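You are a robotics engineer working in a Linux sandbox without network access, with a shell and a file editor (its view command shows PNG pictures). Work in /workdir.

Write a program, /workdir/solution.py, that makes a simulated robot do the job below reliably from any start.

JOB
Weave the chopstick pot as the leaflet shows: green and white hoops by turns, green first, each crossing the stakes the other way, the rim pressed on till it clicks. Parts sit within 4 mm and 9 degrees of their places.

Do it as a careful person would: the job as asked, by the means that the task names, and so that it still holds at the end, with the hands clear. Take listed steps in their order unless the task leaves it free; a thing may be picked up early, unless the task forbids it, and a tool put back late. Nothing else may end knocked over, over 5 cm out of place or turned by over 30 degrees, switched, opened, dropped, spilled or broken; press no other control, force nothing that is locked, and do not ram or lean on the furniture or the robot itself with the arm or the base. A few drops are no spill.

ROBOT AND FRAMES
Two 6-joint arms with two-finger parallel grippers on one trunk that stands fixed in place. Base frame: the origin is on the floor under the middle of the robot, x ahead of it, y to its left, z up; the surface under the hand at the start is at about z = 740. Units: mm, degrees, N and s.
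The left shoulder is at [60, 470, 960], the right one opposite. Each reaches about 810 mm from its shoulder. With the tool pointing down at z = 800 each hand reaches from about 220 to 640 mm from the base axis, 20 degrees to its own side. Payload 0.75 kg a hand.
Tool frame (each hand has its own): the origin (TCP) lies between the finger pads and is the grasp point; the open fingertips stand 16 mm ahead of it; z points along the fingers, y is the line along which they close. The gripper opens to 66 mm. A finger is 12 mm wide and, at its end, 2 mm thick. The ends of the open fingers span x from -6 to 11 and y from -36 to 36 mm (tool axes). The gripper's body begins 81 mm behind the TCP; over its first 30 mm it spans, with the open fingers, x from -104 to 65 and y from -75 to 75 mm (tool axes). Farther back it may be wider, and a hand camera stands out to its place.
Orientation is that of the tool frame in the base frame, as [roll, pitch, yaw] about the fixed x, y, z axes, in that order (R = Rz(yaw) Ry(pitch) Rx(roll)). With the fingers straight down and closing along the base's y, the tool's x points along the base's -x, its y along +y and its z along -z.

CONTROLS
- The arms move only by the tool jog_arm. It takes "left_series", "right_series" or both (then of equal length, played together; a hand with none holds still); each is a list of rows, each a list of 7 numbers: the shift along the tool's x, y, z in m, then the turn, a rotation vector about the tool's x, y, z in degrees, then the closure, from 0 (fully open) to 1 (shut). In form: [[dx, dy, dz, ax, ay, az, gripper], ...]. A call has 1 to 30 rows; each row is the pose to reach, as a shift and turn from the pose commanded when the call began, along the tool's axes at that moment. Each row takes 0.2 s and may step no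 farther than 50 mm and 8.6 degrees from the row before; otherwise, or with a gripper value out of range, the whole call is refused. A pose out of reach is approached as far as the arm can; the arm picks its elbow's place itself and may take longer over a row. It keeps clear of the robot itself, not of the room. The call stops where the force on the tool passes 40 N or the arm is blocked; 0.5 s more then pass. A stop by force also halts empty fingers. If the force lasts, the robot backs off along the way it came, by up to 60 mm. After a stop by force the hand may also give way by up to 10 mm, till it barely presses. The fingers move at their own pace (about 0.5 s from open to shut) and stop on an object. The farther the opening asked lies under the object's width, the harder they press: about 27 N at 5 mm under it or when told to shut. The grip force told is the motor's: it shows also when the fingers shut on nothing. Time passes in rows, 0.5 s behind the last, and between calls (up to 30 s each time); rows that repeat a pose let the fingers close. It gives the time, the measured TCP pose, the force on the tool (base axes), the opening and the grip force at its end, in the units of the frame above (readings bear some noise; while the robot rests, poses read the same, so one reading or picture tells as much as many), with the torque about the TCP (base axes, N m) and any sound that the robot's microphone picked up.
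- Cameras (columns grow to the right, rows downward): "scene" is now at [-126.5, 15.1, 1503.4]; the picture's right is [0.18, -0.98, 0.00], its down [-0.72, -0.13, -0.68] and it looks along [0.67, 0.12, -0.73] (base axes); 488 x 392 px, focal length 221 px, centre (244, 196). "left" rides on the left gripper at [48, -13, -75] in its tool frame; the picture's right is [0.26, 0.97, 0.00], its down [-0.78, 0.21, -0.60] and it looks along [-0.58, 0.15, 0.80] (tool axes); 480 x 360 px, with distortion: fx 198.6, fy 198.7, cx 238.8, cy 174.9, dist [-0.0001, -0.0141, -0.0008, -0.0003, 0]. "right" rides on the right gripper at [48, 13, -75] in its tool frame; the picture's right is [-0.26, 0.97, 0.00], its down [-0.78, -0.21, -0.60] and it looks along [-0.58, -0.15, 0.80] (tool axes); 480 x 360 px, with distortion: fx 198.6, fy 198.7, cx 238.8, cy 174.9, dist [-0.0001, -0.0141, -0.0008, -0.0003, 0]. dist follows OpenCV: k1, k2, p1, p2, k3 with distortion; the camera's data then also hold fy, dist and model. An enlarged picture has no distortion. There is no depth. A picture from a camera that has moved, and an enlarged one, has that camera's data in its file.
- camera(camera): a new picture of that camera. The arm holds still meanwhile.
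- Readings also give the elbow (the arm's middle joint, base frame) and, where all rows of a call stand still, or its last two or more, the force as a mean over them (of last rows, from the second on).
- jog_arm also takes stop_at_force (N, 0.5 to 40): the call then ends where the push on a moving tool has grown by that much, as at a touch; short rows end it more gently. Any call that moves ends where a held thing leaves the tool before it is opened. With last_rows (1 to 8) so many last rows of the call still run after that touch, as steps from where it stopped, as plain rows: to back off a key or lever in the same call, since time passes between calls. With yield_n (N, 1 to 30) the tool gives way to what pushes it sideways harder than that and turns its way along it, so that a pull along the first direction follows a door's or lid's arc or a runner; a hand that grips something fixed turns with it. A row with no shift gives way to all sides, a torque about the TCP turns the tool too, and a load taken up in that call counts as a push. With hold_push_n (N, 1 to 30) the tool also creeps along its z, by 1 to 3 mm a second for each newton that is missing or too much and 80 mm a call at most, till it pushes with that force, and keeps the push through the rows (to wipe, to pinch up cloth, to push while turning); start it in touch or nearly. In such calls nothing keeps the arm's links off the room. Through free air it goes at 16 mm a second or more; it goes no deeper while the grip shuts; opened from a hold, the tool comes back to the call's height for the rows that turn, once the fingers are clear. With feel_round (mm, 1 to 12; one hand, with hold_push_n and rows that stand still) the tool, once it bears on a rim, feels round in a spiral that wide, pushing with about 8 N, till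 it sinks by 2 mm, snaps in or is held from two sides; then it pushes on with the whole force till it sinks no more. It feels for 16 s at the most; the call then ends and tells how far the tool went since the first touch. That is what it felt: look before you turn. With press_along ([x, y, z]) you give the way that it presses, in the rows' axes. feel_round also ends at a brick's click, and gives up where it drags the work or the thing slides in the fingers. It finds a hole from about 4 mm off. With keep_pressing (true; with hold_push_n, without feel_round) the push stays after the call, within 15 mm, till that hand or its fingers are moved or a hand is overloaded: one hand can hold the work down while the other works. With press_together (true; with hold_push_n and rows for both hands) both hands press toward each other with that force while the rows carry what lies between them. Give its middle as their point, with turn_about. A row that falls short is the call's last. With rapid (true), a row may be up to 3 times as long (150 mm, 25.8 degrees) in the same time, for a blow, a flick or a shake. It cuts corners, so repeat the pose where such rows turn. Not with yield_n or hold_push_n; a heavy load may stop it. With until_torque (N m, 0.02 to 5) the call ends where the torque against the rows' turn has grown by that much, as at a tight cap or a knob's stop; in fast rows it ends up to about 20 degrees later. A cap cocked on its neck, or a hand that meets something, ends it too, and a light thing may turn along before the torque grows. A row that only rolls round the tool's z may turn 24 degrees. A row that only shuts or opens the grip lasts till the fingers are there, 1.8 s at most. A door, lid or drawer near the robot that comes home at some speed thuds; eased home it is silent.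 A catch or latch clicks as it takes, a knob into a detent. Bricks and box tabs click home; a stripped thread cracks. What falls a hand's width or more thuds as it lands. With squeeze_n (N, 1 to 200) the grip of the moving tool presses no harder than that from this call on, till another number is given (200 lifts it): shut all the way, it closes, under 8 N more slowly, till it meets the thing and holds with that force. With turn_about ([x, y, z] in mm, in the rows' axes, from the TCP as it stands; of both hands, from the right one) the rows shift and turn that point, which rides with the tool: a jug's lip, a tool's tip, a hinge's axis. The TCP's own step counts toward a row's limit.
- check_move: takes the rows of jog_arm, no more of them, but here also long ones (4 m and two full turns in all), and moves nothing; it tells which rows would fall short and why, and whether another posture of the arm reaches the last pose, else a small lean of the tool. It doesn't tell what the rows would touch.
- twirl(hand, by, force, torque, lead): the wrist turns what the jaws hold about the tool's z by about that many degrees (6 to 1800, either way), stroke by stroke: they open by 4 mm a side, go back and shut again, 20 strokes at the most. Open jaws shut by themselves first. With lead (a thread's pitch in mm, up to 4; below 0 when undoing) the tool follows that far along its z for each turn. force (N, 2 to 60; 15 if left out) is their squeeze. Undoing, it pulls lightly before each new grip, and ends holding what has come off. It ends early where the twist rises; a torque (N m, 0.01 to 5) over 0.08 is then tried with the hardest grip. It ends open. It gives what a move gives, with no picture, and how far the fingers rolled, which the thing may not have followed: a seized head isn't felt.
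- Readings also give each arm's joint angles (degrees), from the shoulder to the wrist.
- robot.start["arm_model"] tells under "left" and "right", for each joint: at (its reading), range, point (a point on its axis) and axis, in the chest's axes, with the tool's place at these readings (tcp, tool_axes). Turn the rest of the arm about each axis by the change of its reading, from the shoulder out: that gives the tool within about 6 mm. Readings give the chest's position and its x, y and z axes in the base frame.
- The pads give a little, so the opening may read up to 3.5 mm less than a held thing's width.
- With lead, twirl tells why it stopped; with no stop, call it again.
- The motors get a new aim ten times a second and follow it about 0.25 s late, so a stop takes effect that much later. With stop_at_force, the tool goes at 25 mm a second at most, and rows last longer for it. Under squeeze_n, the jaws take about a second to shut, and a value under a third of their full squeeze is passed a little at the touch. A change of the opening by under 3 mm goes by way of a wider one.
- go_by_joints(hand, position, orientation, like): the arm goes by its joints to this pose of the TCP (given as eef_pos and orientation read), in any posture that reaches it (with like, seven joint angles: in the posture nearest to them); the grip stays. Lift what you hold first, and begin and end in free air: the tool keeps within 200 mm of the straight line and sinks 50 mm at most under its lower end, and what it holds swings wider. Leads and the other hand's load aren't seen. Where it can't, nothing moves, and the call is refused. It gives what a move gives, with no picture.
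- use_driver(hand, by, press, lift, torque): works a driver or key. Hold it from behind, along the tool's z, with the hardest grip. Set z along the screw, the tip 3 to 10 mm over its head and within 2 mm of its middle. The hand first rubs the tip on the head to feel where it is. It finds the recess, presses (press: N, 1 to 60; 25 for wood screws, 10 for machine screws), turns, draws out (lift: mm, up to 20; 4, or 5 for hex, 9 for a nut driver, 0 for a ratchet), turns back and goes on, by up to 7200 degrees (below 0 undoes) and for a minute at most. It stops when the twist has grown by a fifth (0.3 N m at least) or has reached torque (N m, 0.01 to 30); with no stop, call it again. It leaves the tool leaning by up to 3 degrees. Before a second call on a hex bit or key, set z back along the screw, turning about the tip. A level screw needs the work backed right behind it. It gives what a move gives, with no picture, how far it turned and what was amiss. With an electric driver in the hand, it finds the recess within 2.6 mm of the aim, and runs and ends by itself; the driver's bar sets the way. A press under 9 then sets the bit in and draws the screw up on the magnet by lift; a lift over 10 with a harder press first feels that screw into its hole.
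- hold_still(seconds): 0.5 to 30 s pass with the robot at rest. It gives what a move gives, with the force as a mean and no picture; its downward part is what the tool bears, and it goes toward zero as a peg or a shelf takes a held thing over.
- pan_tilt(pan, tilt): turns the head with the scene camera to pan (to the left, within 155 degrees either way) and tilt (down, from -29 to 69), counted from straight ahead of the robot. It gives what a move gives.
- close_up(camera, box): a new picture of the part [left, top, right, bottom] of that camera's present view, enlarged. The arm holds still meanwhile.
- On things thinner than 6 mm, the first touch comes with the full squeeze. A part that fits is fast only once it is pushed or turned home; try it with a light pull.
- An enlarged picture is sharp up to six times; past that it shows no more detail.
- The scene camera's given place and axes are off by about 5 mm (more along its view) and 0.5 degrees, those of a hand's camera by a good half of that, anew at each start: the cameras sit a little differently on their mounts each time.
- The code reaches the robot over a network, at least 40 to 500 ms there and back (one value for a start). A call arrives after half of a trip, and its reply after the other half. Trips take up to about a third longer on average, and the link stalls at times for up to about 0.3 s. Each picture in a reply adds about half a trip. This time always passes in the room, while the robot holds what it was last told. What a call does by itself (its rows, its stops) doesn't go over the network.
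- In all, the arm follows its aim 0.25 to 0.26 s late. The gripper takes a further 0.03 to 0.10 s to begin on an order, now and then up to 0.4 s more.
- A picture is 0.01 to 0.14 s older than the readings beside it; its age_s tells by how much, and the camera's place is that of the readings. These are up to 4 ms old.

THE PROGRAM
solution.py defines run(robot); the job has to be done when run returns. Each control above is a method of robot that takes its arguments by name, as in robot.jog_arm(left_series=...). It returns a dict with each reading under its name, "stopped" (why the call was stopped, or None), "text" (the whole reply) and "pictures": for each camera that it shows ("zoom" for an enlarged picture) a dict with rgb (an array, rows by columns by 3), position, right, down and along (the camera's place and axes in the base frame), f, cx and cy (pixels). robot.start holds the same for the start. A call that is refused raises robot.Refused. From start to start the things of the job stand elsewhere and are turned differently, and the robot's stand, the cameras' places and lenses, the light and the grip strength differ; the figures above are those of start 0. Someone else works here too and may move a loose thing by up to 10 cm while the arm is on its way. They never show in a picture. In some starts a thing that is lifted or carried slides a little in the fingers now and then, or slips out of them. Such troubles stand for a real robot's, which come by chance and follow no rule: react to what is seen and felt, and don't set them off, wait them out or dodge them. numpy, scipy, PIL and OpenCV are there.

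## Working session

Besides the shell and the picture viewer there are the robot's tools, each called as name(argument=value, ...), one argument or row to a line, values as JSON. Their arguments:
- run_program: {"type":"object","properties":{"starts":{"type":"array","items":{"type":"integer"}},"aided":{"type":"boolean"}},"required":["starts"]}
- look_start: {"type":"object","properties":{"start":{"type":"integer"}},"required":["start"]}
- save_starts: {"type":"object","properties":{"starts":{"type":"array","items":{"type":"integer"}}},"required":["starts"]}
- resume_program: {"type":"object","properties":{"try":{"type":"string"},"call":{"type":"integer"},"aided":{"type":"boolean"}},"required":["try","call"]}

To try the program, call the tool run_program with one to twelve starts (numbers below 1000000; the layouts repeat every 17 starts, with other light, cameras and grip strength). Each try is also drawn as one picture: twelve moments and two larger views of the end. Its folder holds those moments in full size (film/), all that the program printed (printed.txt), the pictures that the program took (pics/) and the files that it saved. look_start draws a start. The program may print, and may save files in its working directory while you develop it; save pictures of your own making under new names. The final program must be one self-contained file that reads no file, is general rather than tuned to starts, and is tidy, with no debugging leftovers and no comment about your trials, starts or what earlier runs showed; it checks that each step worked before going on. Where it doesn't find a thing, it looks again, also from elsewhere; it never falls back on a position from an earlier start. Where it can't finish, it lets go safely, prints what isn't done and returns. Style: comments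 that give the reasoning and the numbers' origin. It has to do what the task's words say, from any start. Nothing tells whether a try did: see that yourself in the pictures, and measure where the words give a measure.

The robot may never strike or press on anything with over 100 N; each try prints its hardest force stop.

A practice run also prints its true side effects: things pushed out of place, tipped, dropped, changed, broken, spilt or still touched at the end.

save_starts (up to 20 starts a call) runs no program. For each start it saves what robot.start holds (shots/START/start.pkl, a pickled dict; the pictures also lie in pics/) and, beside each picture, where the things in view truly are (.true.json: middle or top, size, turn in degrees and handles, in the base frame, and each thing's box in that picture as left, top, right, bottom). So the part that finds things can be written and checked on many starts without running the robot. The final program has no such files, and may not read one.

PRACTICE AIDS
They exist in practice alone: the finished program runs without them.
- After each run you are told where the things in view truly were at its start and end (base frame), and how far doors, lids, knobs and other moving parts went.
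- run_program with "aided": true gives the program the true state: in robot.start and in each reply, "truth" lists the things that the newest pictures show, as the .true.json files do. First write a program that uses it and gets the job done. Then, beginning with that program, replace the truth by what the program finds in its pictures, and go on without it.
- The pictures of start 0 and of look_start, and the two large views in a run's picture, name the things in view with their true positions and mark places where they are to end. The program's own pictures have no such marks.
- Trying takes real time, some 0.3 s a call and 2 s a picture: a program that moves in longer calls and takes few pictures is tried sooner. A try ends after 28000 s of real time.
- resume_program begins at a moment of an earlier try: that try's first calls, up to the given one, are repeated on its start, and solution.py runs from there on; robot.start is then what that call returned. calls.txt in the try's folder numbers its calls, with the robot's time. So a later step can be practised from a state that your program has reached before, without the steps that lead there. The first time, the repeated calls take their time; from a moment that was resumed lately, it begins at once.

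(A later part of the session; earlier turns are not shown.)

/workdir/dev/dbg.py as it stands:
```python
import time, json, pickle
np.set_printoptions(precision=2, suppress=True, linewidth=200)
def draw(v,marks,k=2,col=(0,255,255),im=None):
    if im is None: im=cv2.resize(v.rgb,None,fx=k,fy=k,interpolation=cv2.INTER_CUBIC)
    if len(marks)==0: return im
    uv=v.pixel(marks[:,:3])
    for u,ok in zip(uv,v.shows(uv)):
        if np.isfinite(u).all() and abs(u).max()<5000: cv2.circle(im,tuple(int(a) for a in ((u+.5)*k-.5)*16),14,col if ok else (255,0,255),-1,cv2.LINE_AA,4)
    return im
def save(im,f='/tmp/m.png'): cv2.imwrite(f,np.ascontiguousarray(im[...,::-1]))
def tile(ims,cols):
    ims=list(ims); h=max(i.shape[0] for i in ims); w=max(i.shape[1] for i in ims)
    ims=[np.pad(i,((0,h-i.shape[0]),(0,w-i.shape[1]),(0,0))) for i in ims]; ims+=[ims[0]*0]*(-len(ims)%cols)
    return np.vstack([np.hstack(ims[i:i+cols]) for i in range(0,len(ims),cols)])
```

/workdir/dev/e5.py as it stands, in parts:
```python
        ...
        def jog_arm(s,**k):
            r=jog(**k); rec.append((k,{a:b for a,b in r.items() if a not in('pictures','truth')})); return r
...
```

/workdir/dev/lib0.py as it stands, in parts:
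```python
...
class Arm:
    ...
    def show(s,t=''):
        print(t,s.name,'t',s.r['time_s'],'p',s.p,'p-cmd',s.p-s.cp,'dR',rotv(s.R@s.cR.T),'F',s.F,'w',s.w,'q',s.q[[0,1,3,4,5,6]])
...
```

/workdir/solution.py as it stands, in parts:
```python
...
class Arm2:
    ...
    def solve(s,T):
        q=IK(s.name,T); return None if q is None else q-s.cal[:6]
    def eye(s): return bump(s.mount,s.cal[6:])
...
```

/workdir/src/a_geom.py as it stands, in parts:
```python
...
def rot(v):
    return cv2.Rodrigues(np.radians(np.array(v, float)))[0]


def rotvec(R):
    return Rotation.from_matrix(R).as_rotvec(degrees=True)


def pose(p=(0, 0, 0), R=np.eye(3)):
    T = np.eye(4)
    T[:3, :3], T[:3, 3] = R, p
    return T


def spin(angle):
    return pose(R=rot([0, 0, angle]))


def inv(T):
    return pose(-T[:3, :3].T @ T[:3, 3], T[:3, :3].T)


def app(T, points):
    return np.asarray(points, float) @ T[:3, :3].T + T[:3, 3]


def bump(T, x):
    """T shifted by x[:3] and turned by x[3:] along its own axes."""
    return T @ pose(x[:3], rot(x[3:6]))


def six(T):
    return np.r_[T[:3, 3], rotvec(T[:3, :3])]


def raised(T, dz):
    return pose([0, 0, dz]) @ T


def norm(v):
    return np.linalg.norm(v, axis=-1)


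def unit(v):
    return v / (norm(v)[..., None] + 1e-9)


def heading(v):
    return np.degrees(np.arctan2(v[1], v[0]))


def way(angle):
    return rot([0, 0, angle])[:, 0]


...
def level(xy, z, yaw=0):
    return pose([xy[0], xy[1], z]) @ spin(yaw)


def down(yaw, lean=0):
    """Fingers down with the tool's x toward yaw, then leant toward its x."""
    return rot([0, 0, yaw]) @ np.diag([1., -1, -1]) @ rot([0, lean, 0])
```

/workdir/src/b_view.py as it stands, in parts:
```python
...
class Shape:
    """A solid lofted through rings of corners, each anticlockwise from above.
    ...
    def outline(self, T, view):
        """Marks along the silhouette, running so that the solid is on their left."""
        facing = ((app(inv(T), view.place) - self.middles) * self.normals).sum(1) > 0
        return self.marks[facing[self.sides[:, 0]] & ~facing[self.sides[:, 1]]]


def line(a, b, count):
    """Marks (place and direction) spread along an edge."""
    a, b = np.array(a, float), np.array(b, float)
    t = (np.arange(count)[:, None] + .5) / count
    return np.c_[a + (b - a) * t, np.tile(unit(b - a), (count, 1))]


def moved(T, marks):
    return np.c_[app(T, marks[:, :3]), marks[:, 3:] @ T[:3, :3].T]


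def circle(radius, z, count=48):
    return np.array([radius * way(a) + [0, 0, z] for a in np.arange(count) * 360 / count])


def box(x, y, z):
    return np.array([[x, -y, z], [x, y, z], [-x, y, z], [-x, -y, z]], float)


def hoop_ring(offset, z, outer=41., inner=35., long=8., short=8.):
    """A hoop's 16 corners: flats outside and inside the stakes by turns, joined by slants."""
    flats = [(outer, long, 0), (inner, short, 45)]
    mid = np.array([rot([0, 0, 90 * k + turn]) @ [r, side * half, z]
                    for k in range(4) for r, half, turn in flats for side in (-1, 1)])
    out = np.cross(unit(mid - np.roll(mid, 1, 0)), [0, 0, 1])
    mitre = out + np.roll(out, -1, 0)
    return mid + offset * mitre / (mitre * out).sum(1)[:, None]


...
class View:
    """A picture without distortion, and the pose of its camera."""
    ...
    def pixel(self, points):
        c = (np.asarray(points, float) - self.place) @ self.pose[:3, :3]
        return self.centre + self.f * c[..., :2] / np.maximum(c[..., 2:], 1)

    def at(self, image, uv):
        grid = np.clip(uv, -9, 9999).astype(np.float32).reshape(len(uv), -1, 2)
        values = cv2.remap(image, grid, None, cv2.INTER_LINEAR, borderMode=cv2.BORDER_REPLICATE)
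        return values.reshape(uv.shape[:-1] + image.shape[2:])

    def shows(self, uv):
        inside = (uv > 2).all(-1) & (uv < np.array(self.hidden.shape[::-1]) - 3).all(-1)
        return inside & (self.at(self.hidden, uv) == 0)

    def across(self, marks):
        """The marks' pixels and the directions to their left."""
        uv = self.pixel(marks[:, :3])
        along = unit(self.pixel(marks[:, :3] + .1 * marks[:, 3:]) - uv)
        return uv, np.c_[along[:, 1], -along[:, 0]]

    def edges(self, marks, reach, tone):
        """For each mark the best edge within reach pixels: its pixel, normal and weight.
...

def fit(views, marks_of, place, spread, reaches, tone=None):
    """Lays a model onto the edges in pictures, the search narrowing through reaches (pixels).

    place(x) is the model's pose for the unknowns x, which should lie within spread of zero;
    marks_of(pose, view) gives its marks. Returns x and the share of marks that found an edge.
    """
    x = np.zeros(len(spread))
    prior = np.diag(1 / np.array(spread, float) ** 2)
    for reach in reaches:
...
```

```bash
cd /workdir && python3 - <<'E'
s=open('src/b_view.py').read()
s=s.replace("outer=41., inner=35., long=8., short=8.","outer=41.5, inner=34.5, long=8.5, short=7.5")
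a=s.index("def fit(views")
s=s[:a]+'''    def contrast(self, marks, poses, tone, width):
        """For each pose, how much the tone rises across the marks, over width pixels a side."""
        image = self.log @ np.float32(tone)
        uv, normal = self.across(moved(poses[len(poses) // 2], marks))
        uv = self.pixel(np.einsum('kij,nj->kni', poses[:, :3, :3], marks[:, :3]) + poses[:, None, :3, 3])
        rise = self.at(image, uv + width * normal) - self.at(image, uv - width * normal)
        return (np.clip(rise, -.4, .4) * self.shows(uv)).mean(1)

    def hide(self, points, margin=3):
        """Marks what lies behind the hull of these points as not to be seen."""
        hull = cv2.convexHull(np.clip(self.pixel(points), -9999, 9999).astype(np.int32))
        cv2.fillConvexPoly(self.hidden, hull, 1)
        cv2.polylines(self.hidden, [hull], True, 1, 2 * margin)


def fit(views, marks_of, start, spread, reaches, tone=None):
    """Lays a model onto the edges in pictures, the search narrowing through reaches (pixels).

    marks_of(pose, view) gives the model's marks; spread tells how far it may shift and turn
    from start along its own axes. Returns the pose and the share of marks that lie on an edge.
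    """
    x = np.zeros(6)
    prior = np.diag(1 / np.array(spread, float) ** 2)
    for reach in reaches:
        T = bump(start, x)
        marks = [marks_of(T, view) for view in views]
        found = [view.edges(moved(T, m), reach, tone) for view, m in zip(views, marks)]
        shown = np.concatenate([v.shows(v.pixel(app(T, m[:, :3]))) for v, m in zip(views, marks)])
        clear = np.concatenate([weight for _, _, weight in found])

        def gaps(x):
            T = bump(start, x)
            return np.concatenate([((view.pixel(app(T, m[:, :3])) - uv) * normal).sum(1)
                                   for view, m, (uv, normal, _) in zip(views, marks, found)])

        gap, slopes = slope_of(gaps, x)
        step = np.zeros(6)
        for _ in range(4):
            weight = clear / (1 + ((gap + slopes @ step) / (.25 * reach)) ** 2)
            step = -np.linalg.solve(slopes.T @ (slopes * weight[:, None]) + prior,
                                    slopes.T @ (weight * gap) + prior @ x)
        x = x + step
    hits = (clear > 0) & (abs(gap + slopes @ step) < 1.2)
    return bump(start, x), hits.sum() / max(shown.sum(), 20)


def slope_of(function, x):
    value = function(x)
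    return value, np.stack([(function(x + d) - value) / .01 for d in .01 * np.eye(len(x))], 1)


'''
open('src/b_view.py','w').write(s)
E
cat > src/c_arm.py <<'E'
# ---------------------------------------------------------------- arms

# Links, from robot.start["arm_model"]: shoulder to elbow, elbow to wrist, wrist to TCP.
UPPER, FORE, HAND = 305.9, 300., 199.8
# A finger, from the hand camera's pictures: corners (x, y from its pad outward, z) of the
# wedge and of the knuckle behind it.
FINGER = [np.array([[x, y, z] for xs, ys, z in part for x in xs for y in ys], float) for part in (
    [((-7, 7), (0, 2.5), 17), ((-25, 17), (0, 20), -34)],
    [((-40, 17), (0, 20), -34), ((-45, 28), (5, 27), -43), ((-45, 28), (5, 30), -62)])]


class Arm:
    """One arm with its camera, made to go where it is told to within a millimetre.

    Joints are counted as waist, shoulder, elbow, roll, wrist and spin. Two things stand
    between a command and the tool. Friction leaves each joint behind its aim by an amount
    that depends on the way it last moved (lag); the aims are led by that much. And the
    readings are off by some degrees (errors); pictures of level things show by how much.
    """

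    def __init__(self, robot, name):
        self.robot, self.name = robot, name
        self.side = 1 if name == 'left' else -1
        self.shoulder = np.array([60, 470 * self.side, 960.])
        self.read(robot.start)
        self.aim, self.closure = self.forward(self.q), 0.
        first = View(robot.start['pictures'][name])
        self.mount, self.lens = inv(self.aim) @ first.pose, (first.f, first.centre)
        # Reading minus aim after moving up (first row) and down; refined with every move.
        self.lag = np.array([[-.15, -.65, -.35, -.15, -.15, -.3], [.15, 1.6, .5, .15, .15, .3]])
        # Six joint errors, six of the camera's mount, and x, y, yaw of the thing last seen.
        self.errors = np.zeros(15)
        self.doubt = np.diag(np.array([1.5, 1.5, 1.5, 3, 3, 3, 2, 2, 2, .3, .3, .3, 1, 1, 1]) ** 2)

    def forward(self, q):
        upper = rot([0, 0, q[0]]) @ rot([0, q[1], 0])
        fore = upper @ rot([0, q[2], 0])
        tool = fore @ rot([0, 0, q[3]]) @ rot([0, q[4], 0]) @ rot([0, 0, q[5]])
        return pose(self.shoulder + UPPER * upper[:, 2] + FORE * fore[:, 2] + HAND * tool[:, 2], tool)

    def wrist(self, T):
        return T[:3, 3] - HAND * T[:3, 2] - self.shoulder

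    def backward(self, T):
        """Joints for a pose; one out of reach gives the stretched arm."""
        w = self.wrist(T)
        d = min(norm(w), UPPER + FORE - .01)
        shoulder = np.degrees(np.arctan2(norm(w[:2]), w[2])
                              - np.arccos((UPPER ** 2 + d * d - FORE ** 2) / (2 * UPPER * d)))
        elbow = np.degrees(np.arccos((d * d - UPPER ** 2 - FORE ** 2) / (2 * UPPER * FORE)))
        rest = (rot([0, 0, heading(w)]) @ rot([0, shoulder + elbow, 0])).T @ T[:3, :3]
        return np.r_[heading(w), shoulder, elbow, Rotation.from_matrix(rest).as_euler('ZYZ', degrees=True)]

    def joints(self, T):
        return self.backward(T) - self.errors[:6]

    def reaches(self, T, spare=10):
        """Whether a pose is within reach, with a bend left in the elbow and room in the joints."""
        q = self.backward(T)
        return (190 < norm(self.wrist(T)[:2]) + 40 and norm(self.wrist(T)) < UPPER + FORE - spare
                and self.side * q[0] > -65 and abs(q[3]) < 80 and 12 < q[4] < 118 and abs(q[5]) < 163)

    def bearing(self, point):
        """Direction from a point toward the shoulder: the tool's yaw with no spin."""
        return heading(self.shoulder[:2] - point[:2])

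    def read(self, reply):
        R = Rotation.from_euler('xyz', reply[self.name + '_orientation'], degrees=True).as_matrix()
        self.q = self.backward(pose(reply[self.name + '_eef_pos'], R))
        self.force = np.array(reply[self.name + '_contact_force'])
        self.opening = reply[self.name + '_gripper_width']
        self.reply = reply

    @property
    def tool(self):
        return self.forward(self.q + self.errors[:6])

    def camera(self, q, errors):
        return self.forward(q + errors[:6]) @ bump(self.mount, errors[6:12])

    def look(self, points):
        """The closest enlargement that shows these points."""
        f, centre = self.lens
        c = app(inv(self.camera(self.q, self.errors)), np.reshape(points, (-1, 3)))
        size = np.array([480, 360])
        uv = np.clip(centre + f * c[:, :2] / np.maximum(c[:, 2:], 1), 0, size)
        half = size * np.clip((np.ptp(uv, axis=0) / size).max(), 1 / 6, .99) / 2
        middle = np.clip((uv.min(0) + uv.max(0)) / 2, half, size - half)
        reply = self.robot.close_up(camera=self.name, box=np.r_[middle - half, middle + half].tolist())
        view = View(reply['pictures']['zoom'])
        view.q = self.q = self.backward(view.pose @ inv(self.mount))
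        view.pose, view.tool = self.camera(self.q, self.errors), self.tool
        for side in (-1, 1):
            for part in FINGER:
                view.hide(app(view.tool, (part + [0, self.opening / 2, 0]) * [1, side, 1]), round(view.f / 60))
        return view

    def calibrate(self, view, T, height, new=None, noise=(.3, .3, .4, .1, .1, .1)):
        """Refines the errors (Kalman filter) from a level thing that was fitted at T in view.

        new tells that it isn't the thing last seen, and is where it lies to about 8 mm.
        Returns the thing's pose by the refined errors.
        """
        seen = inv(view.pose) @ T
        if new is not None:
            self.errors[12:] = np.r_[new[:2], heading(T[:3, 0])]
            self.doubt[12:], self.doubt[:, 12:] = 0, 0
            self.doubt += np.diag(np.array([.1] * 6 + [0] * 6 + [8, 8, 30]) ** 2)

        def gaps(x):
            return six(inv(level(x[12:], height, x[14])) @ self.camera(view.q, x) @ seen)

        x = self.errors
        for _ in range(2):
            gap, slopes = slope_of(gaps, x)
            gain = self.doubt @ slopes.T @ np.linalg.inv(slopes @ self.doubt @ slopes.T + np.diag(noise) ** 2)
            x = self.errors - gain @ (gap + slopes @ (self.errors - x))
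        self.errors, self.doubt = x, self.doubt - gain @ slopes @ self.doubt
        view.pose, view.tool = self.camera(view.q, x), self.forward(view.q + x[:6])
        return view.pose @ seen

    def send(self, aims, **options):
        """Plays joint aims as rows of jog_arm. Returns whether it ran to the end."""
        poses, last = [], self.backward(self.aim)
        for q in aims:
            step = six(inv(self.forward(last)) @ self.forward(q))
            count = int(max(norm(step[:3]) / 47, norm(step[3:]) / 8.1)) + 1
            poses += [self.forward(last + (q - last) * (i + 1) / count) for i in range(count)]
            last = q
        for i in range(0, len(poses), 30):
            rows = [[*(six(inv(self.aim) @ T) * ([.001] * 3 + [1] * 3)).tolist(), self.closure]
                    for T in poses[i:i + 30]]
            self.read(self.robot.jog_arm(**{self.name + '_series': rows}, **options))
            self.aim = poses[i:i + 30][-1]
            if self.reply['stopped']:
                self.aim = self.forward(self.q - self.lag.mean(0))
                return False
        return True

    def follow(self, path, free=True, **options):
        """Goes through joint readings, leading each joint by its lag. In free air it learns."""
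        path = np.array([self.q, *path])
        sense = np.sign(np.diff(path, axis=0)) * (np.ptp(path, axis=0) > .03)
        lead = sense * (self.lag[1] - self.lag[0]) / 2 - self.lag.mean(0)
        aims = [path[0] + lead[0], *(path[1:] + lead), path[-1] + lead[-1]]
        done = self.send(aims, **options)
        if done and free:
            miss = np.clip(self.q - path[-1], -1, 1)
            self.lag += miss * np.where(sense[-1] > 0, [[.4], [.2]], [[.2], [.4]]) * abs(sense[-1])
        return done

    def between(self, A, B, step):
        """Joint readings along the straight way from A to B, easing in and out."""
        first, last = self.joints(A), self.joints(B)
        count = int(1.3 * max(norm(B[:3, 3] - A[:3, 3]) / step, norm(last - first) / 7)) + 1
        path = []
        for t in np.arange(1, count + 1) / count:
            t = .5 * t + .25 - .25 * np.cos(np.pi * t)
            z = unit(A[:3, 2] * (1 - t) + B[:3, 2] * t)
            x = unit(np.cross([0, 1, 0], z))
            wrist = self.shoulder + self.wrist(A) * (1 - t) + self.wrist(B) * t
            q = self.joints(pose(wrist + HAND * z, np.c_[x, np.cross(z, x), z]))
            path.append(np.r_[q[:5], first[5] * (1 - t) + last[5] * t])
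        return path

    def move(self, *poses, step=35, **options):
        poses = [self.tool, *poses]
        return self.follow([q for A, B in zip(poses, poses[1:]) for q in self.between(A, B, step)], **options)

    def trim(self, T, point, near=.6, high=1., tries=8):
        """Brings a point (tool frame) to where pose T has it: within near across, high in height.

        Every joint that moves adds its own scatter, so the last millimetres are left to the
        waist and the wrist, and to the shoulder and the spin only if they must.
        """
        def miss(q):
            now = self.forward(q + self.errors[:6])
            return np.r_[app(now, point) - app(T, point), rotvec(now[:3, :3] @ T[:3, :3].T)]

        for _ in range(tries):
            gap, slopes = slope_of(miss, self.q)
            if norm(gap[:2]) < near and abs(gap[2]) < high and norm(gap[3:]) < 1.2:
                return True
            if norm(gap[3:5]) > .9 or norm(gap[:3]) > 5:
                self.move(T)
                continue
            rows, joints = [0, 1], [0, 4]
            for row, joint, wrong in ((2, 1, abs(gap[2]) > high), (5, 5, abs(gap[5]) > .7)):
                rows, joints = rows + [row] * int(wrong), joints + [joint] * int(wrong)
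            change = np.zeros(6)
            change[joints] = -np.linalg.solve(slopes[np.ix_(rows, joints)], gap[rows])
            change[abs(change) * norm(slopes[:3].T) < near / 2 * (np.arange(6) < 5)] = 0
            self.follow([self.q + change])
        return False

    def grip(self, opening, rows=2):
        self.closure = float(np.clip(1 - opening / 66, 0, 1))
        self.send([self.q - self.lag.mean(0)] * rows)


E
cat > src/d_parts.py <<'E'
# ---------------------------------------------------------------- the parts
# Sizes were measured in close pictures of the parts.

TABLE = 740
FOOT_TOP = TABLE + 26
RING = 38           # radius of the circle of slots
STAKE_LENGTH = 151

# Weights of log red, green and blue that set a part off from the red-brown table.
GREEN, WHITE, BRIGHT = np.array([-1., 1, 0]), np.array([-.5, 0, 1]), np.array([0, 1., 0])


def loop(corners, spacing):
    return np.vstack([line(a, b, max(1, round(norm(b - a) / spacing)))
                      for a, b in zip(np.roll(corners, 1, 0), corners)])


def slot(k):
    return spin(45 * k) @ pose([RING, 0, 0])


# The foot, from the middle of its top: each slot's mouth and throat, and the bevel round it.
SLOT = np.vstack([loop(box(2.37, 6.75, 0), 2), loop(box(1.37, 5.75, -1.2), 2)])
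BEVEL = np.vstack([loop(circle(50, -2, 96), 9), loop(circle(48, 0, 96), 9)])
# A stake, from its lower tip, thin along x and pointed at both ends.
STAKE = Shape([box(.4, 2, 0), box(1.25, 5.5, 8), box(1.25, 5.5, STAKE_LENGTH - 8), box(.4, 2, STAKE_LENGTH)],
              spacing=1.5)
# A hoop, from the middle of its top; its x points at a flat that runs outside a stake.
HOOP = Shape([hoop_ring(.69, -14.3), hoop_ring(.69, 0), hoop_ring(-.69, 0), hoop_ring(-.69, -14.3)], True)


E
cat > dev/e7.py <<'E'
REC=[]
def rec(tag,v=None,**k):
    d=dict(tag=tag,**k)
    if v is not None: d.update(rgb=v.rgb,f=v.f,centre=v.centre,pose=v.pose,q=v.q,tool=v.tool,hidden=np.packbits(v.hidden))
    REC.append(d)
FOOT=np.vstack([moved(slot(k),SLOT) for k in range(8)]+[BEVEL])
def find_foot(v,T,half=60):
    g=np.arange(-half-50,half+50.1,.5); X,Y=np.meshgrid(g,g)
    uv=v.pixel(app(T,np.stack([X,Y,0*X],-1))); im=v.at(v.log,uv).mean(2)
    dark=np.clip(cv2.morphologyEx(im,cv2.MORPH_BLACKHAT,np.ones((15,15))),0,.4)*v.shows(uv)
    best=(-1,)
    for sc in (.92,.96,1,1.04,1.08):
        for yaw in range(0,45,3):
            k=np.zeros((201,201),np.float32)
            for i in range(8): cv2.fillConvexPoly(k,np.int32((app(spin(yaw)@slot(i),box(2,6,0))[:,:2]*sc*2+100)*16),1,shift=4)
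            k-=cv2.GaussianBlur(k,(0,0),6); k/=abs(k).sum()
            m=cv2.filter2D(dark.astype(np.float32),-1,k,borderType=cv2.BORDER_CONSTANT); j=np.unravel_index(m.argmax(),m.shape)
            if m[j]>best[0]: best=(m[j],sc,yaw,j)
    m,sc,yaw,j=best
    X=T@level([g[j[1]],g[j[0]]],0,yaw); X[:3,3]=v.place+(X[:3,3]-v.place)/sc
    return X
def fit_foot(v,T,spread=(10,10,10,4,4,4)): return fit([v],lambda T,v:FOOT,T,spread,(8,6,4,3,2,2,1.5,1.5))
def ball(c,r): return np.array(c)+r*np.array([[1,0,0],[-1,0,0],[0,1,0],[0,-1,0],[.7,.7,0],[-.7,.7,0],[.7,-.7,0],[-.7,-.7,0]])
def calib(L,foot):
    az=L.bearing(foot); F=pose(foot)
    for i,(dy,pit,dz) in enumerate(((0,0,160),(90,0,160),(0,-15,100),(-90,0,160))):
        R=down(az+dy,pit); L.move(pose(F[:3,3]-R[:,2]*dz,R))
        v=L.look(ball(F[:3,3],90 if i<2 else 65))
        G,s=fit_foot(v,F) if i>1 else (F,0)
        if s<.7:
            G=find_foot(v,F); G=G@spin(-45*round(heading((inv(F)@G)[:3,0])/45)); G,s=fit_foot(v,G)
        F=L.calibrate(v,G,766,foot if i==0 else None); rec('cal',v,T=F,s=s,err=L.errors.copy()); print('cal',six(G),s,L.errors)
    return level(F[:2,3],766,heading(F[:3,0]))
def stake_marks(lo,hi):
    def f(T,v):
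        m=STAKE.outline(T,v); return m[(m[:,2]>=lo)&(m[:,2]<=hi)]
    return f
def shifted(S,z):
    "marks function for a frame z up the stake"
    return
def job(robot):
    L=Arm(robot,'left'); Rr=Arm(robot,'right')
    tr=robot.start['truth']
    foot=np.array([t for t in tr if 'foot' in t['name']][0]['centre'])+[0,0,13]
    Rr.move(pose([330,-400,1000],down(180)))
    L.move(raised(L.tool,max(0,1000-L.tool[2,3])))
    F=calib(L,foot)
    stakes=sorted([t for t in tr if 'stake' in t['name']],key=lambda t:-t['centre'][1])
    order=sorted(range(8),key=lambda k:-norm((F@slot(k))[:2,3]-L.shoulder[:2]))
    UP=pose([0,0,139])
    def at_grip(lo,hi):
        f=stake_marks(lo,hi); return lambda T,v: moved(inv(UP),f(T@inv(UP),v))
    for n,(st,k) in enumerate(list(zip(stakes,order))[:NST]):
        S=level(st['centre'],746,st['yaw'])@UP     # frame at the grip
        G=min([pose(R=down(a)) for a in (90,-90)],key=lambda G:abs(L.backward(S@G)[5]))
        L.closure=1-22/66
        L.move(raised(L.tool,max(0,940-L.tool[2,3])),raised(S@G,55))
        v=L.look(ball(app(S,[0,0,5]),25)); m=at_grip(105,151)(S,v)
        P=np.array([S@pose([x,y,0]) for x in np.arange(-9,9.1,.75) for y in np.arange(-8,8.1,2)])
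        c=v.contrast(m,P,BRIGHT,3); S1=P[c.argmax()]
        S2,s=fit([v],at_grip(105,151),S1,(3,3,.7,1,1.5,3),(10,6,4,3,2,2),BRIGHT); rec('rack',v,T=S2@inv(UP),s=s)
        print(n,'rack',six(inv(S)@S2),c.max(),s)
        S3=level(S2[:2,3],S[2,3],st['yaw'])
        L.move(raised(S3@G,32)); L.trim(raised(S3@G,32),[0,0,16],1.5,2)
        L.move(S3@G,step=15); L.trim(S3@G,[0,0,5],1.2,1.2,3)
        H=inv(L.tool)@S3; L.grip(0,4); print('  grip',L.opening,six(H@G))
        H=pose([H[0,3],0,H[2,3]])@inv(G)
        L.move(raised(S3@G,30),step=12,free=False); L.move(raised(S3@G,160))
        goal=min([F@slot(k)@spin(a)@UP for a in (0,180)],key=lambda X:abs(L.backward(X@inv(H))[5])); a=heading((inv(F@slot(k))@goal)[:3,0])
        L.move(raised(goal@inv(H),145),raised(goal@inv(H),20))
        for attempt in range(3):
            v=L.look(ball(F[:3,3],58)); tip=app(H,[0,0,-139]); v2=L.look(app(v.tool,tip+[3,0,-8]))
            both=[v,v2]; v2.pose=v.pose
            X=v.tool@H; m=at_grip(0,120)(X,v)
            P=np.array([bump(X,[x,0,0,t,0,0]) for x in np.arange(-3,3.1,.5) for t in np.arange(-4,4.1,.5)])
            X,s=fit(both,at_grip(0,120),P[v.contrast(m,P,np.array([-1,1.5,0]),2).argmax()],(1,1.5,.7,3,.7,1),(8,6,4,3,2,2)); H2=inv(v.tool)@X
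            v.hide(app(X@inv(UP),STAKE.corners))
            F2,s2=fit_foot(v,F); rec('hover',v,T=X@inv(UP),F=F2,s=s,s2=s2); rec('tip',v2,T=X@inv(UP))
            print('  held',six(inv(H)@H2),round(s,2),'foot',six(inv(F)@F2),round(s2,2)); H=H2; tip=app(H,[0,0,-139])
            goal=F2@slot(k)@spin(a)@UP@inv(H); out=-way(L.bearing(goal[:3,3]))
            t0=L.reply['time_s']; T=pose(out*.38*3+[0,0,3])@goal; L.move(T,step=10); ok=L.trim(T,tip)
            e=lambda: app(inv(F2@slot(k)),app(L.tool,tip))
            print('  trim',ok,round(L.reply['time_s']-t0,1),e(),L.force)
            r=norm(goal[:2,3]-L.shoulder[:2])
            L.follow([L.q+[0,np.degrees(9/r)*t,0,0,0,0] for t in (.33,.66,1)],free=False); print('  in',e(),L.force)
            if e()[2]<-2.5: break
            L.move(raised(goal,15),free=False)
        for d in (14,20,24,28,34):
            L.move(raised(goal,-d),step=5,free=False); print('  d',d,e(),L.force,L.q-L.backward(L.aim),L.opening,[l for l in L.reply['text'].split('\n') if 'sound' in l or 'click' in l])
            rec('press',q=L.q,aim=L.backward(L.aim),F=L.force,d=d,text=L.reply['text'])
        if n%2:
            L.move(raised(goal,-10),step=5,free=False); print('  pull',e(),L.force)
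        L.grip(10,3); L.move(raised(L.tool,50),step=15,free=False)
        v=L.look(np.vstack([ball(F[:3,3],55),ball(F[:3,3]+[0,0,130],40)])); F3,s=fit_foot(v,F); rec('after',v,F=F3,s=s); print('  after',six(inv(F)@F3),s)
        F=level(F3[:2,3],766,heading(F3[:3,0]))
    L.grip(66)
    for dy in (0,90,-90):
        L.move(pose(F[:3,3]+[0,0,200],down(L.bearing(F[:3,3])+dy))); v=L.look(np.vstack([ball(F[:3,3],55),ball(F[:3,3]+[0,0,130],45)])); rec('pot',v,F=F)
NST=8
def run(robot):
    try: job(robot)
    finally: pickle.dump(REC,open('rec.pkl','wb'))
E
cat src/a_geom.py src/b_view.py src/c_arm.py src/d_parts.py dev/dbg.py dev/e7.py > solution.py; python3 - <<'E'
exec(open('/workdir/solution.py').read())
class R: start=pickle.load(open('/workdir/shots/3/start.pkl','rb'))
for n in ('left','right'):
    L=Arm(R,n); print(L.q,R.start[n+'_joint angles'],L.forward(L.q)[:3,3],R.start[n+'_eef_pos'])
E
```

```text
[-50.37  19.93  67.07   0.01  93.64 -50.27] [50.4, 8.7, 0.0, 78.3, 0.0, 93.6, 50.3] [ 316.2  160.7 1063.5] [316.2, 160.7, 1063.5]
[60.69 29.34 54.09 -0.03 97.24 60.59] [60.7, 18.2, 0.0, 65.2, 0.0, 97.3, 60.5] [ 278.2  -81.5 1061.2] [278.2, -81.5, 1061.2]
```

```bash
cd /workdir && sed -i 's/and self.side \* q\[0\] > -65 and/and q[1] < 78 and/' src/c_arm.py && sed -i 's/^NST=8/NST=4/' dev/e7.py && cat src/a_geom.py src/b_view.py src/c_arm.py src/d_parts.py dev/dbg.py dev/e7.py > solution.py
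```

```text
(no output)
```

run_program(
  starts=[3],
  aided=true,
)

```text
start 3: the program ran to its end; ended at 253 s after 131 calls; force stops 0; side effects: none; picture: runs/011_start3/film.png
truly, at the start (base frame, mm): wooden pot foot middle [465.0, 210.0, 753.0], turned 4.0 degrees; bamboo stake middle [331.0, 222.0, 821.0], turned -115.0 degrees; bamboo stake middle [321.0, 200.0, 821.0], turned -115.0 degrees; bamboo stake middle [307.0, 172.0, 821.0], turned -115.0 degrees; bamboo stake middle [297.0, 149.0, 821.0], turned -115.0 degrees; bamboo stake middle [284.0, 121.0, 821.0], turned -115.0 degrees; bamboo stake middle [273.0, 99.0, 821.0], turned -115.0 degrees; bamboo stake middle [262.0, 73.0, 821.0], turned -115.0 degrees; bamboo stake middle [248.0, 45.0, 821.0], turned -115.0 degrees; strap hoop middle [260.0, 345.0, 747.0], turned -77.0 degrees; strap hoop middle [293.0, -44.0, 747.0], turned -84.0 degrees; strap hoop middle [310.0, 471.0, 747.0], turned 74.0 degrees; strap hoop middle [274.0, -171.0, 747.0], turned -36.0 degrees; strap hoop middle [450.0, 367.0, 747.0], turned 12.0 degrees; strap hoop middle [412.0, -49.0, 747.0], turned 170.0 degrees; strap hoop middle [575.0, 571.0, 747.0], turned -77.0 degrees
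truly, at the end (base frame, mm): wooden pot foot middle [459.0, 223.0, 753.0], turned 8.0 degrees; bamboo stake middle [490.0, 200.0, 819.0], turned -37.0 degrees; bamboo stake middle [497.0, 228.0, 819.0], turned -172.0 degrees; bamboo stake middle [465.0, 186.0, 819.0], turned -82.0 degrees; bamboo stake middle [482.0, 253.0, 819.0], turned -127.0 degrees; bamboo stake middle [281.0, 115.0, 821.0], turned -115.0 degrees; bamboo stake middle [271.0, 94.0, 821.0], turned -115.0 degrees; bamboo stake middle [259.0, 69.0, 821.0], turned -115.0 degrees; bamboo stake middle [245.0, 39.0, 821.0], turned -115.0 degrees; strap hoop middle [260.0, 345.0, 747.0], turned -77.0 degrees; strap hoop middle [293.0, -44.0, 747.0], turned -84.0 degrees; strap hoop middle [310.0, 471.0, 747.0], turned 74.0 degrees; strap hoop middle [274.0, -171.0, 747.0], turned -36.0 degrees; strap hoop middle [450.0, 367.0, 747.0], turned 12.0 degrees; strap hoop middle [412.0, -49.0, 747.0], turned 170.0 degrees; strap hoop middle [575.0, 571.0, 747.0], turned -77.0 degrees
1.4 []
  d 34 [  6.5   -6.05 -20.71] [ 6.  -3.6 21.6] [ 0.18 -1.8  -0.91 -0.5   0.34  0.35] 1.7 []
  pull [ -0.89   1.39 -12.95] [-3.   1.1 -7.7]
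  after [0.02 2.42 0.14 3.79 0.67 0.97] 0.6839729119638827
2 rack [ 8.76 -0.12  0.03 -0.2   1.34 -1.61] 0.2224662 0.7428571428571429
  grip 1.9 [-0.65  0.4  -0.58  0.09  0.21  0.19]
  held [ 1.31 -2.11 -0.05 -1.06 -0.24  0.08] 0.97 foot [-0.22  1.56  0.01  0.09 -0.05  1.88] 0.92
  trim True 5.9 [0.92 0.91 2.6 ] [ 5.7 -5.5  3.2]
  in [1.79 0.89 2.45] [-12.6   7.5   6.8]
  held [ 0.2  -1.1  -0.09  0.5   0.12  0.48] 1.0 foot [ 0.01  1.57  0.04  0.07 -0.13  1.92] 0.93
  trim True 5.9 [0.61 1.01 2.59] [ 3.9 -2.8  1.6]
  in [1.74 1.34 2.41] [-9.5  6.6  9.9]
  held [ 0.19 -0.75 -0.06  0.37  0.14  0.15] 1.0 foot [-0.09  1.67  0.21  0.12 -0.12  1.92] 0.93
  trim True 2.5 [0.76 0.69 2.35] [ 1.7 -1.1  5.4]
  in [1.12 0.78 2.06] [-2.4  2.6 11.1]
  d 14 [  1.14  -1.13 -13.7 ] [ 2.2 -1.7  5.9] [ 0.1  -0.4  -0.76 -0.42  0.72  0.19] 1.6 []
  d 20 [  0.83  -1.3  -19.87] [ 4.5 -5.   8.6] [-0.2  -0.37 -0.78 -0.48  0.78  0.14] 1.6 []
  d 24 [  2.18   0.33 -19.82] [ 13.2 -12.    3.9] [-0.17  0.96 -0.69 -0.51  0.64 -0.07] 1.6 []
  d 28 [  4.29   3.41 -20.29] [10.1 -7.3 17.2] [-0.05 -1.31 -0.64 -0.32  0.24  0.04] 1.7 []
  d 34 [  5.24   5.35 -20.49] [ 1.8 -1.6 17.8] [-0.08 -1.89 -0.79 -0.28  0.46 -0.06] 1.6 []
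  after [ 0.19  1.34  0.27  0.13 -0.1   2.15] 0.8191964285714286
3 rack [10.78  0.32  0.01 -0.39 -0.1  -0.13] 0.04155719 0.14285714285714285
  grip 1.6 [ 0.89  0.46  0.69  0.04  0.05 -0.26]
  held [ 1.08 -2.33 -0.06 -0.91 -0.27  0.11] 0.95 foot [ 0.28 -0.3   0.13  0.01 -0.05 -0.03] 0.88
  trim True 4.5 [ 0.44 -0.99  2.79] [-3.4  1.  -1.1]
  in [-0.03 -0.19 -0.47] [-3.7  2.1  8. ]
  held [ 0.39 -1.59 -0.11  0.74  0.13  0.42] 1.0 foot [ 0.1  -0.24  0.16  0.06 -0.03 -0.02] 0.91
  trim True 5.7 [-0.07 -1.47  3.36] [ 1.5 -1.7 -1.5]
  in [-1.03  2.26 -4.45] [-5.8  3.4  2.3]
  d 14 [ -0.54   2.35 -14.75] [ 2.9 -1.3  5.1] [-0.04 -0.63 -0.14 -0.53  0.32  0.24] 1.6 []
  d 20 [ -0.46   2.25 -21.06] [1.  0.7 5.6] [-0.03 -0.69  0.03 -0.3   0.11  0.22] 1.6 []
  d 24 [ -1.24   0.58 -22.35] [-13.6   7.6   2.6] [-0.07 -0.68  0.33 -0.42  0.59  0.22] 1.6 []
  d 28 [  0.46  -2.52 -22.94] [10.  -6.8 15.2] [-0.16 -0.9  -0.87 -0.54  0.61  0.32] 1.6 []
  d 34 [ -0.    -7.6  -23.52] [10.6 -4.9 19.3] [-0.04 -1.47 -0.99 -0.49  0.32  0.22] 1.6 []
  pull [  0.47   3.4  -16.49] [ 0.1  0.7 -9.7]
  after [-0.29 -0.21 -1.4   3.47 -1.   -0.27] 0.2700892857142857
```

```bash
cd /workdir && cat runs/011_start3/printed.txt | cut -c1-170; cat > dev/show.py <<'E'
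import sys
for f in ('a_geom','b_view','c_arm','d_parts'): exec(open(f'/workdir/src/{f}.py').read())
exec(open('/workdir/dev/dbg.py').read())
def mk(d):
    R=d['pose'][:3,:3]; v=View(dict(rgb=d['rgb'],f=d['f'],cx=d['centre'][0]+.5,cy=d['centre'][1]+.5,position=d['pose'][:3,3],right=R[:,0],down=R[:,1],along=R[:,2]))
    v.hidden=np.unpackbits(d['hidden'])[:v.hidden.size].reshape(v.hidden.shape).copy(); v.q=d.get('q'); v.tool=d.get('tool'); return v
def label(im,t): cv2.putText(im,str(t),(4,16),0,.55,(255,255,0),1,cv2.LINE_AA); return im
E
cat > /tmp/a.py <<'E'
exec(open('dev/show.py').read())
FOOT=np.vstack([moved(slot(k),SLOT) for k in range(8)]+[BEVEL])
REC=pickle.load(open('runs/011_start3/rec.pkl','rb')); ims=[]
for d in REC:
    if d['tag'] in('rack','hover','tip','after'):
        v=mk(d); im=None
        if 'T' in d: im=draw(v,moved(d['T'],STAKE.outline(d['T'],v))[::2],1)
        if 'F' in d: im=draw(v,moved(d['F'],FOOT)[::3],1,im=im)
        ims.append(label(im,d['tag']))
print(len(ims)); save(tile(ims[:16],4))
E
python3 /tmp/a.py
```

```text
cal [471.17 209.8  762.96   1.39  -1.48   3.02] 0.90625 [  0.77  -0.35   0.02  -2.01   0.77   0.02   0.18   0.01  -0.1    0.01  -0.02  -0.02 464.86 206.98   4.25]
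cal [463.89 208.91 765.82  -0.64   0.07   4.27] 0.890625 [  0.74  -0.2   -0.17  -1.85   1.2    0.25   1.04  -2.15  -1.87  -0.31  -0.17  -0.15 462.27 209.01   3.96]
cal [463.23 208.72 765.73  -0.06  -0.32   3.98] 0.9709821428571429 [  0.74  -0.34   0.33  -1.79   0.9   -0.13   1.11  -0.93  -2.85  -0.23  -0.21  -0.18 461.42 210.16   4.
cal [461.41 209.96 766.06   0.13  -0.02   4.34] 0.9486607142857143 [  0.78  -0.27   0.23  -1.83   0.94  -0.14   0.94  -1.12  -2.95  -0.26  -0.19  -0.16 461.7  209.95   4.
0 rack [ 4.03 -2.93  0.02 -0.05  1.41 -0.26] 0.2452229 0.8135593220338984
  grip 1.7 [-0.39  0.02 -0.17  0.2   0.09 -0.16]
  held [ 1.55 -1.45 -0.07 -0.15 -0.08  0.16] 0.92 foot [ 0.06 -0.28  0.09  0.14 -0.02  0.  ] 0.97
  trim True 7.4 [0.92 0.24 2.02] [ 8.3 -4.9 -4.2]
  in [-1.46 -0.1  -4.03] [-12.8   9.2  -0.7]
  d 14 [ -0.38  -0.32 -11.85] [ 14.6 -10.2  -0.6] [ 0.07  1.94 -1.03 -0.19  1.01 -0.05] 1.6 []
  d 20 [  0.75  -0.26 -17.05] [ 0.1 -0.2  4.8] [ 0.07 -0.11 -1.07 -0.32  0.92  0.3 ] 1.6 []
  d 24 [  0.94  -0.15 -21.15] [ 2.7 -0.9  5.3] [ 0.09 -0.2  -0.9  -0.33  0.74  0.3 ] 1.6 []
  d 28 [  3.12  -0.34 -21.75] [12.  -8.7 13.3] [ 0.08 -0.58 -0.89 -0.51  0.61  0.12] 1.7 []
  d 34 [  6.18   0.2  -22.05] [10.3 -6.4 18.2] [ 0.09 -1.17 -0.95 -0.5   0.56  0.31] 1.7 []
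  after [-0.63  0.89  0.18  0.13  0.    0.31] 0.8504464285714286
1 rack [ 8.37 -3.49  0.01  0.04 -0.53  0.53] 0.014566235 0.06779661016949153
  grip 1.3 [-0.    0.    0.6   0.29  0.7  -0.07]
  held [ 1.19  0.3   0.13  0.96  0.3  -2.08] 0.95 foot [ 0.18 -0.26  0.19  0.02  0.02 -0.09] 0.93
  trim True 6.0 [ 0.92 -0.25  2.16] [ 6.  -2.4 -2.7]
  in [-1.55 -0.26 -7.23] [-15.2   8.2  -0.3]
  d 14 [  0.91  -0.85 -12.29] [ 9.9 -5.8  0.3] [ 0.25  1.35 -0.58 -0.43  0.47  0.27] 1.3 []
  d 20 [ -0.34  -0.59 -19.89] [-1.2  0.9  7.6] [-0.01 -0.85  0.01 -0.42  0.04  0.15] 1.3 []
  d 24 [  2.12  -0.83 -20.11] [-12.4   6.5   6.9] [-0.12 -1.01  0.24 -0.32  0.36 -0.08] 1.3 []
  d 28 [  4.17  -3.97 -20.2 ] [12.2 -8.1 17. ] [ 0.12 -1.44 -0.46 -0.39  0.05  0.43] 1.4 []
  d 34 [  6.5   -6.05 -20.71] [ 6.  -3.6 21.6] [ 0.18 -1.8  -0.91 -0.5   0.34  0.35] 1.7 []
  pull [ -0.89   1.39 -12.95] [-3.   1.1 -7.7]
  after [0.02 2.42 0.14 3.79 0.67 0.97] 0.6839729119638827
2 rack [ 8.76 -0.12  0.03 -0.2   1.34 -1.61] 0.2224662 0.7428571428571429
  grip 1.9 [-0.65  0.4  -0.58  0.09  0.21  0.19]
  held [ 1.31 -2.11 -0.05 -1.06 -0.24  0.08] 0.97 foot [-0.22  1.56  0.01  0.09 -0.05  1.88] 0.92
  trim True 5.9 [0.92 0.91 2.6 ] [ 5.7 -5.5  3.2]
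  in [1.79 0.89 2.45] [-12.6   7.5   6.8]
  held [ 0.2  -1.1  -0.09  0.5   0.12  0.48] 1.0 foot [ 0.01  1.57  0.04  0.07 -0.13  1.92] 0.93
  trim True 5.9 [0.61 1.01 2.59] [ 3.9 -2.8  1.6]
  in [1.74 1.34 2.41] [-9.5  6.6  9.9]
  held [ 0.19 -0.75 -0.06  0.37  0.14  0.15] 1.0 foot [-0.09  1.67  0.21  0.12 -0.12  1.92] 0.93
  trim True 2.5 [0.76 0.69 2.35] [ 1.7 -1.1  5.4]
  in [1.12 0.78 2.06] [-2.4  2.6 11.1]
  d 14 [  1.14  -1.13 -13.7 ] [ 2.2 -1.7  5.9] [ 0.1  -0.4  -0.76 -0.42  0.72  0.19] 1.6 []
  d 20 [  0.83  -1.3  -19.87] [ 4.5 -5.   8.6] [-0.2  -0.37 -0.78 -0.48  0.78  0.14] 1.6 []
  d 24 [  2.18   0.33 -19.82] [ 13.2 -12.    3.9] [-0.17  0.96 -0.69 -0.51  0.64 -0.07] 1.6 []
  d 28 [  4.29   3.41 -20.29] [10.1 -7.3 17.2] [-0.05 -1.31 -0.64 -0.32  0.24  0.04] 1.7 []
  d 34 [  5.24   5.35 -20.49] [ 1.8 -1.6 17.8] [-0.08 -1.89 -0.79 -0.28  0.46 -0.06] 1.6 []
  after [ 0.19  1.34  0.27  0.13 -0.1   2.15] 0.8191964285714286
3 rack [10.78  0.32  0.01 -0.39 -0.1  -0.13] 0.04155719 0.14285714285714285
  grip 1.6 [ 0.89  0.46  0.69  0.04  0.05 -0.26]
  held [ 1.08 -2.33 -0.06 -0.91 -0.27  0.11] 0.95 foot [ 0.28 -0.3   0.13  0.01 -0.05 -0.03] 0.88
  trim True 4.5 [ 0.44 -0.99  2.79] [-3.4  1.  -1.1]
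  in [-0.03 -0.19 -0.47] [-3.7  2.1  8. ]
  held [ 0.39 -1.59 -0.11  0.74  0.13  0.42] 1.0 foot [ 0.1  -0.24  0.16  0.06 -0.03 -0.02] 0.91
  trim True 5.7 [-0.07 -1.47  3.36] [ 1.5 -1.7 -1.5]
  in [-1.03  2.26 -4.45] [-5.8  3.4  2.3]
  d 14 [ -0.54   2.35 -14.75] [ 2.9 -1.3  5.1] [-0.04 -0.63 -0.14 -0.53  0.32  0.24] 1.6 []
  d 20 [ -0.46   2.25 -21.06] [1.  0.7 5.6] [-0.03 -0.69  0.03 -0.3   0.11  0.22] 1.6 []
  d 24 [ -1.24   0.58 -22.35] [-13.6   7.6   2.6] [-0.07 -0.68  0.33 -0.42  0.59  0.22] 1.6 []
  d 28 [  0.46  -2.52 -22.94] [10.  -6.8 15.2] [-0.16 -0.9  -0.87 -0.54  0.61  0.32] 1.6 []
  d 34 [ -0.    -7.6  -23.52] [10.6 -4.9 19.3] [-0.04 -1.47 -0.99 -0.49  0.32  0.22] 1.6 []
  pull [  0.47   3.4  -16.49] [ 0.1  0.7 -9.7]
  after [-0.29 -0.21 -1.4   3.47 -1.   -0.27] 0.2700892857142857
22
```

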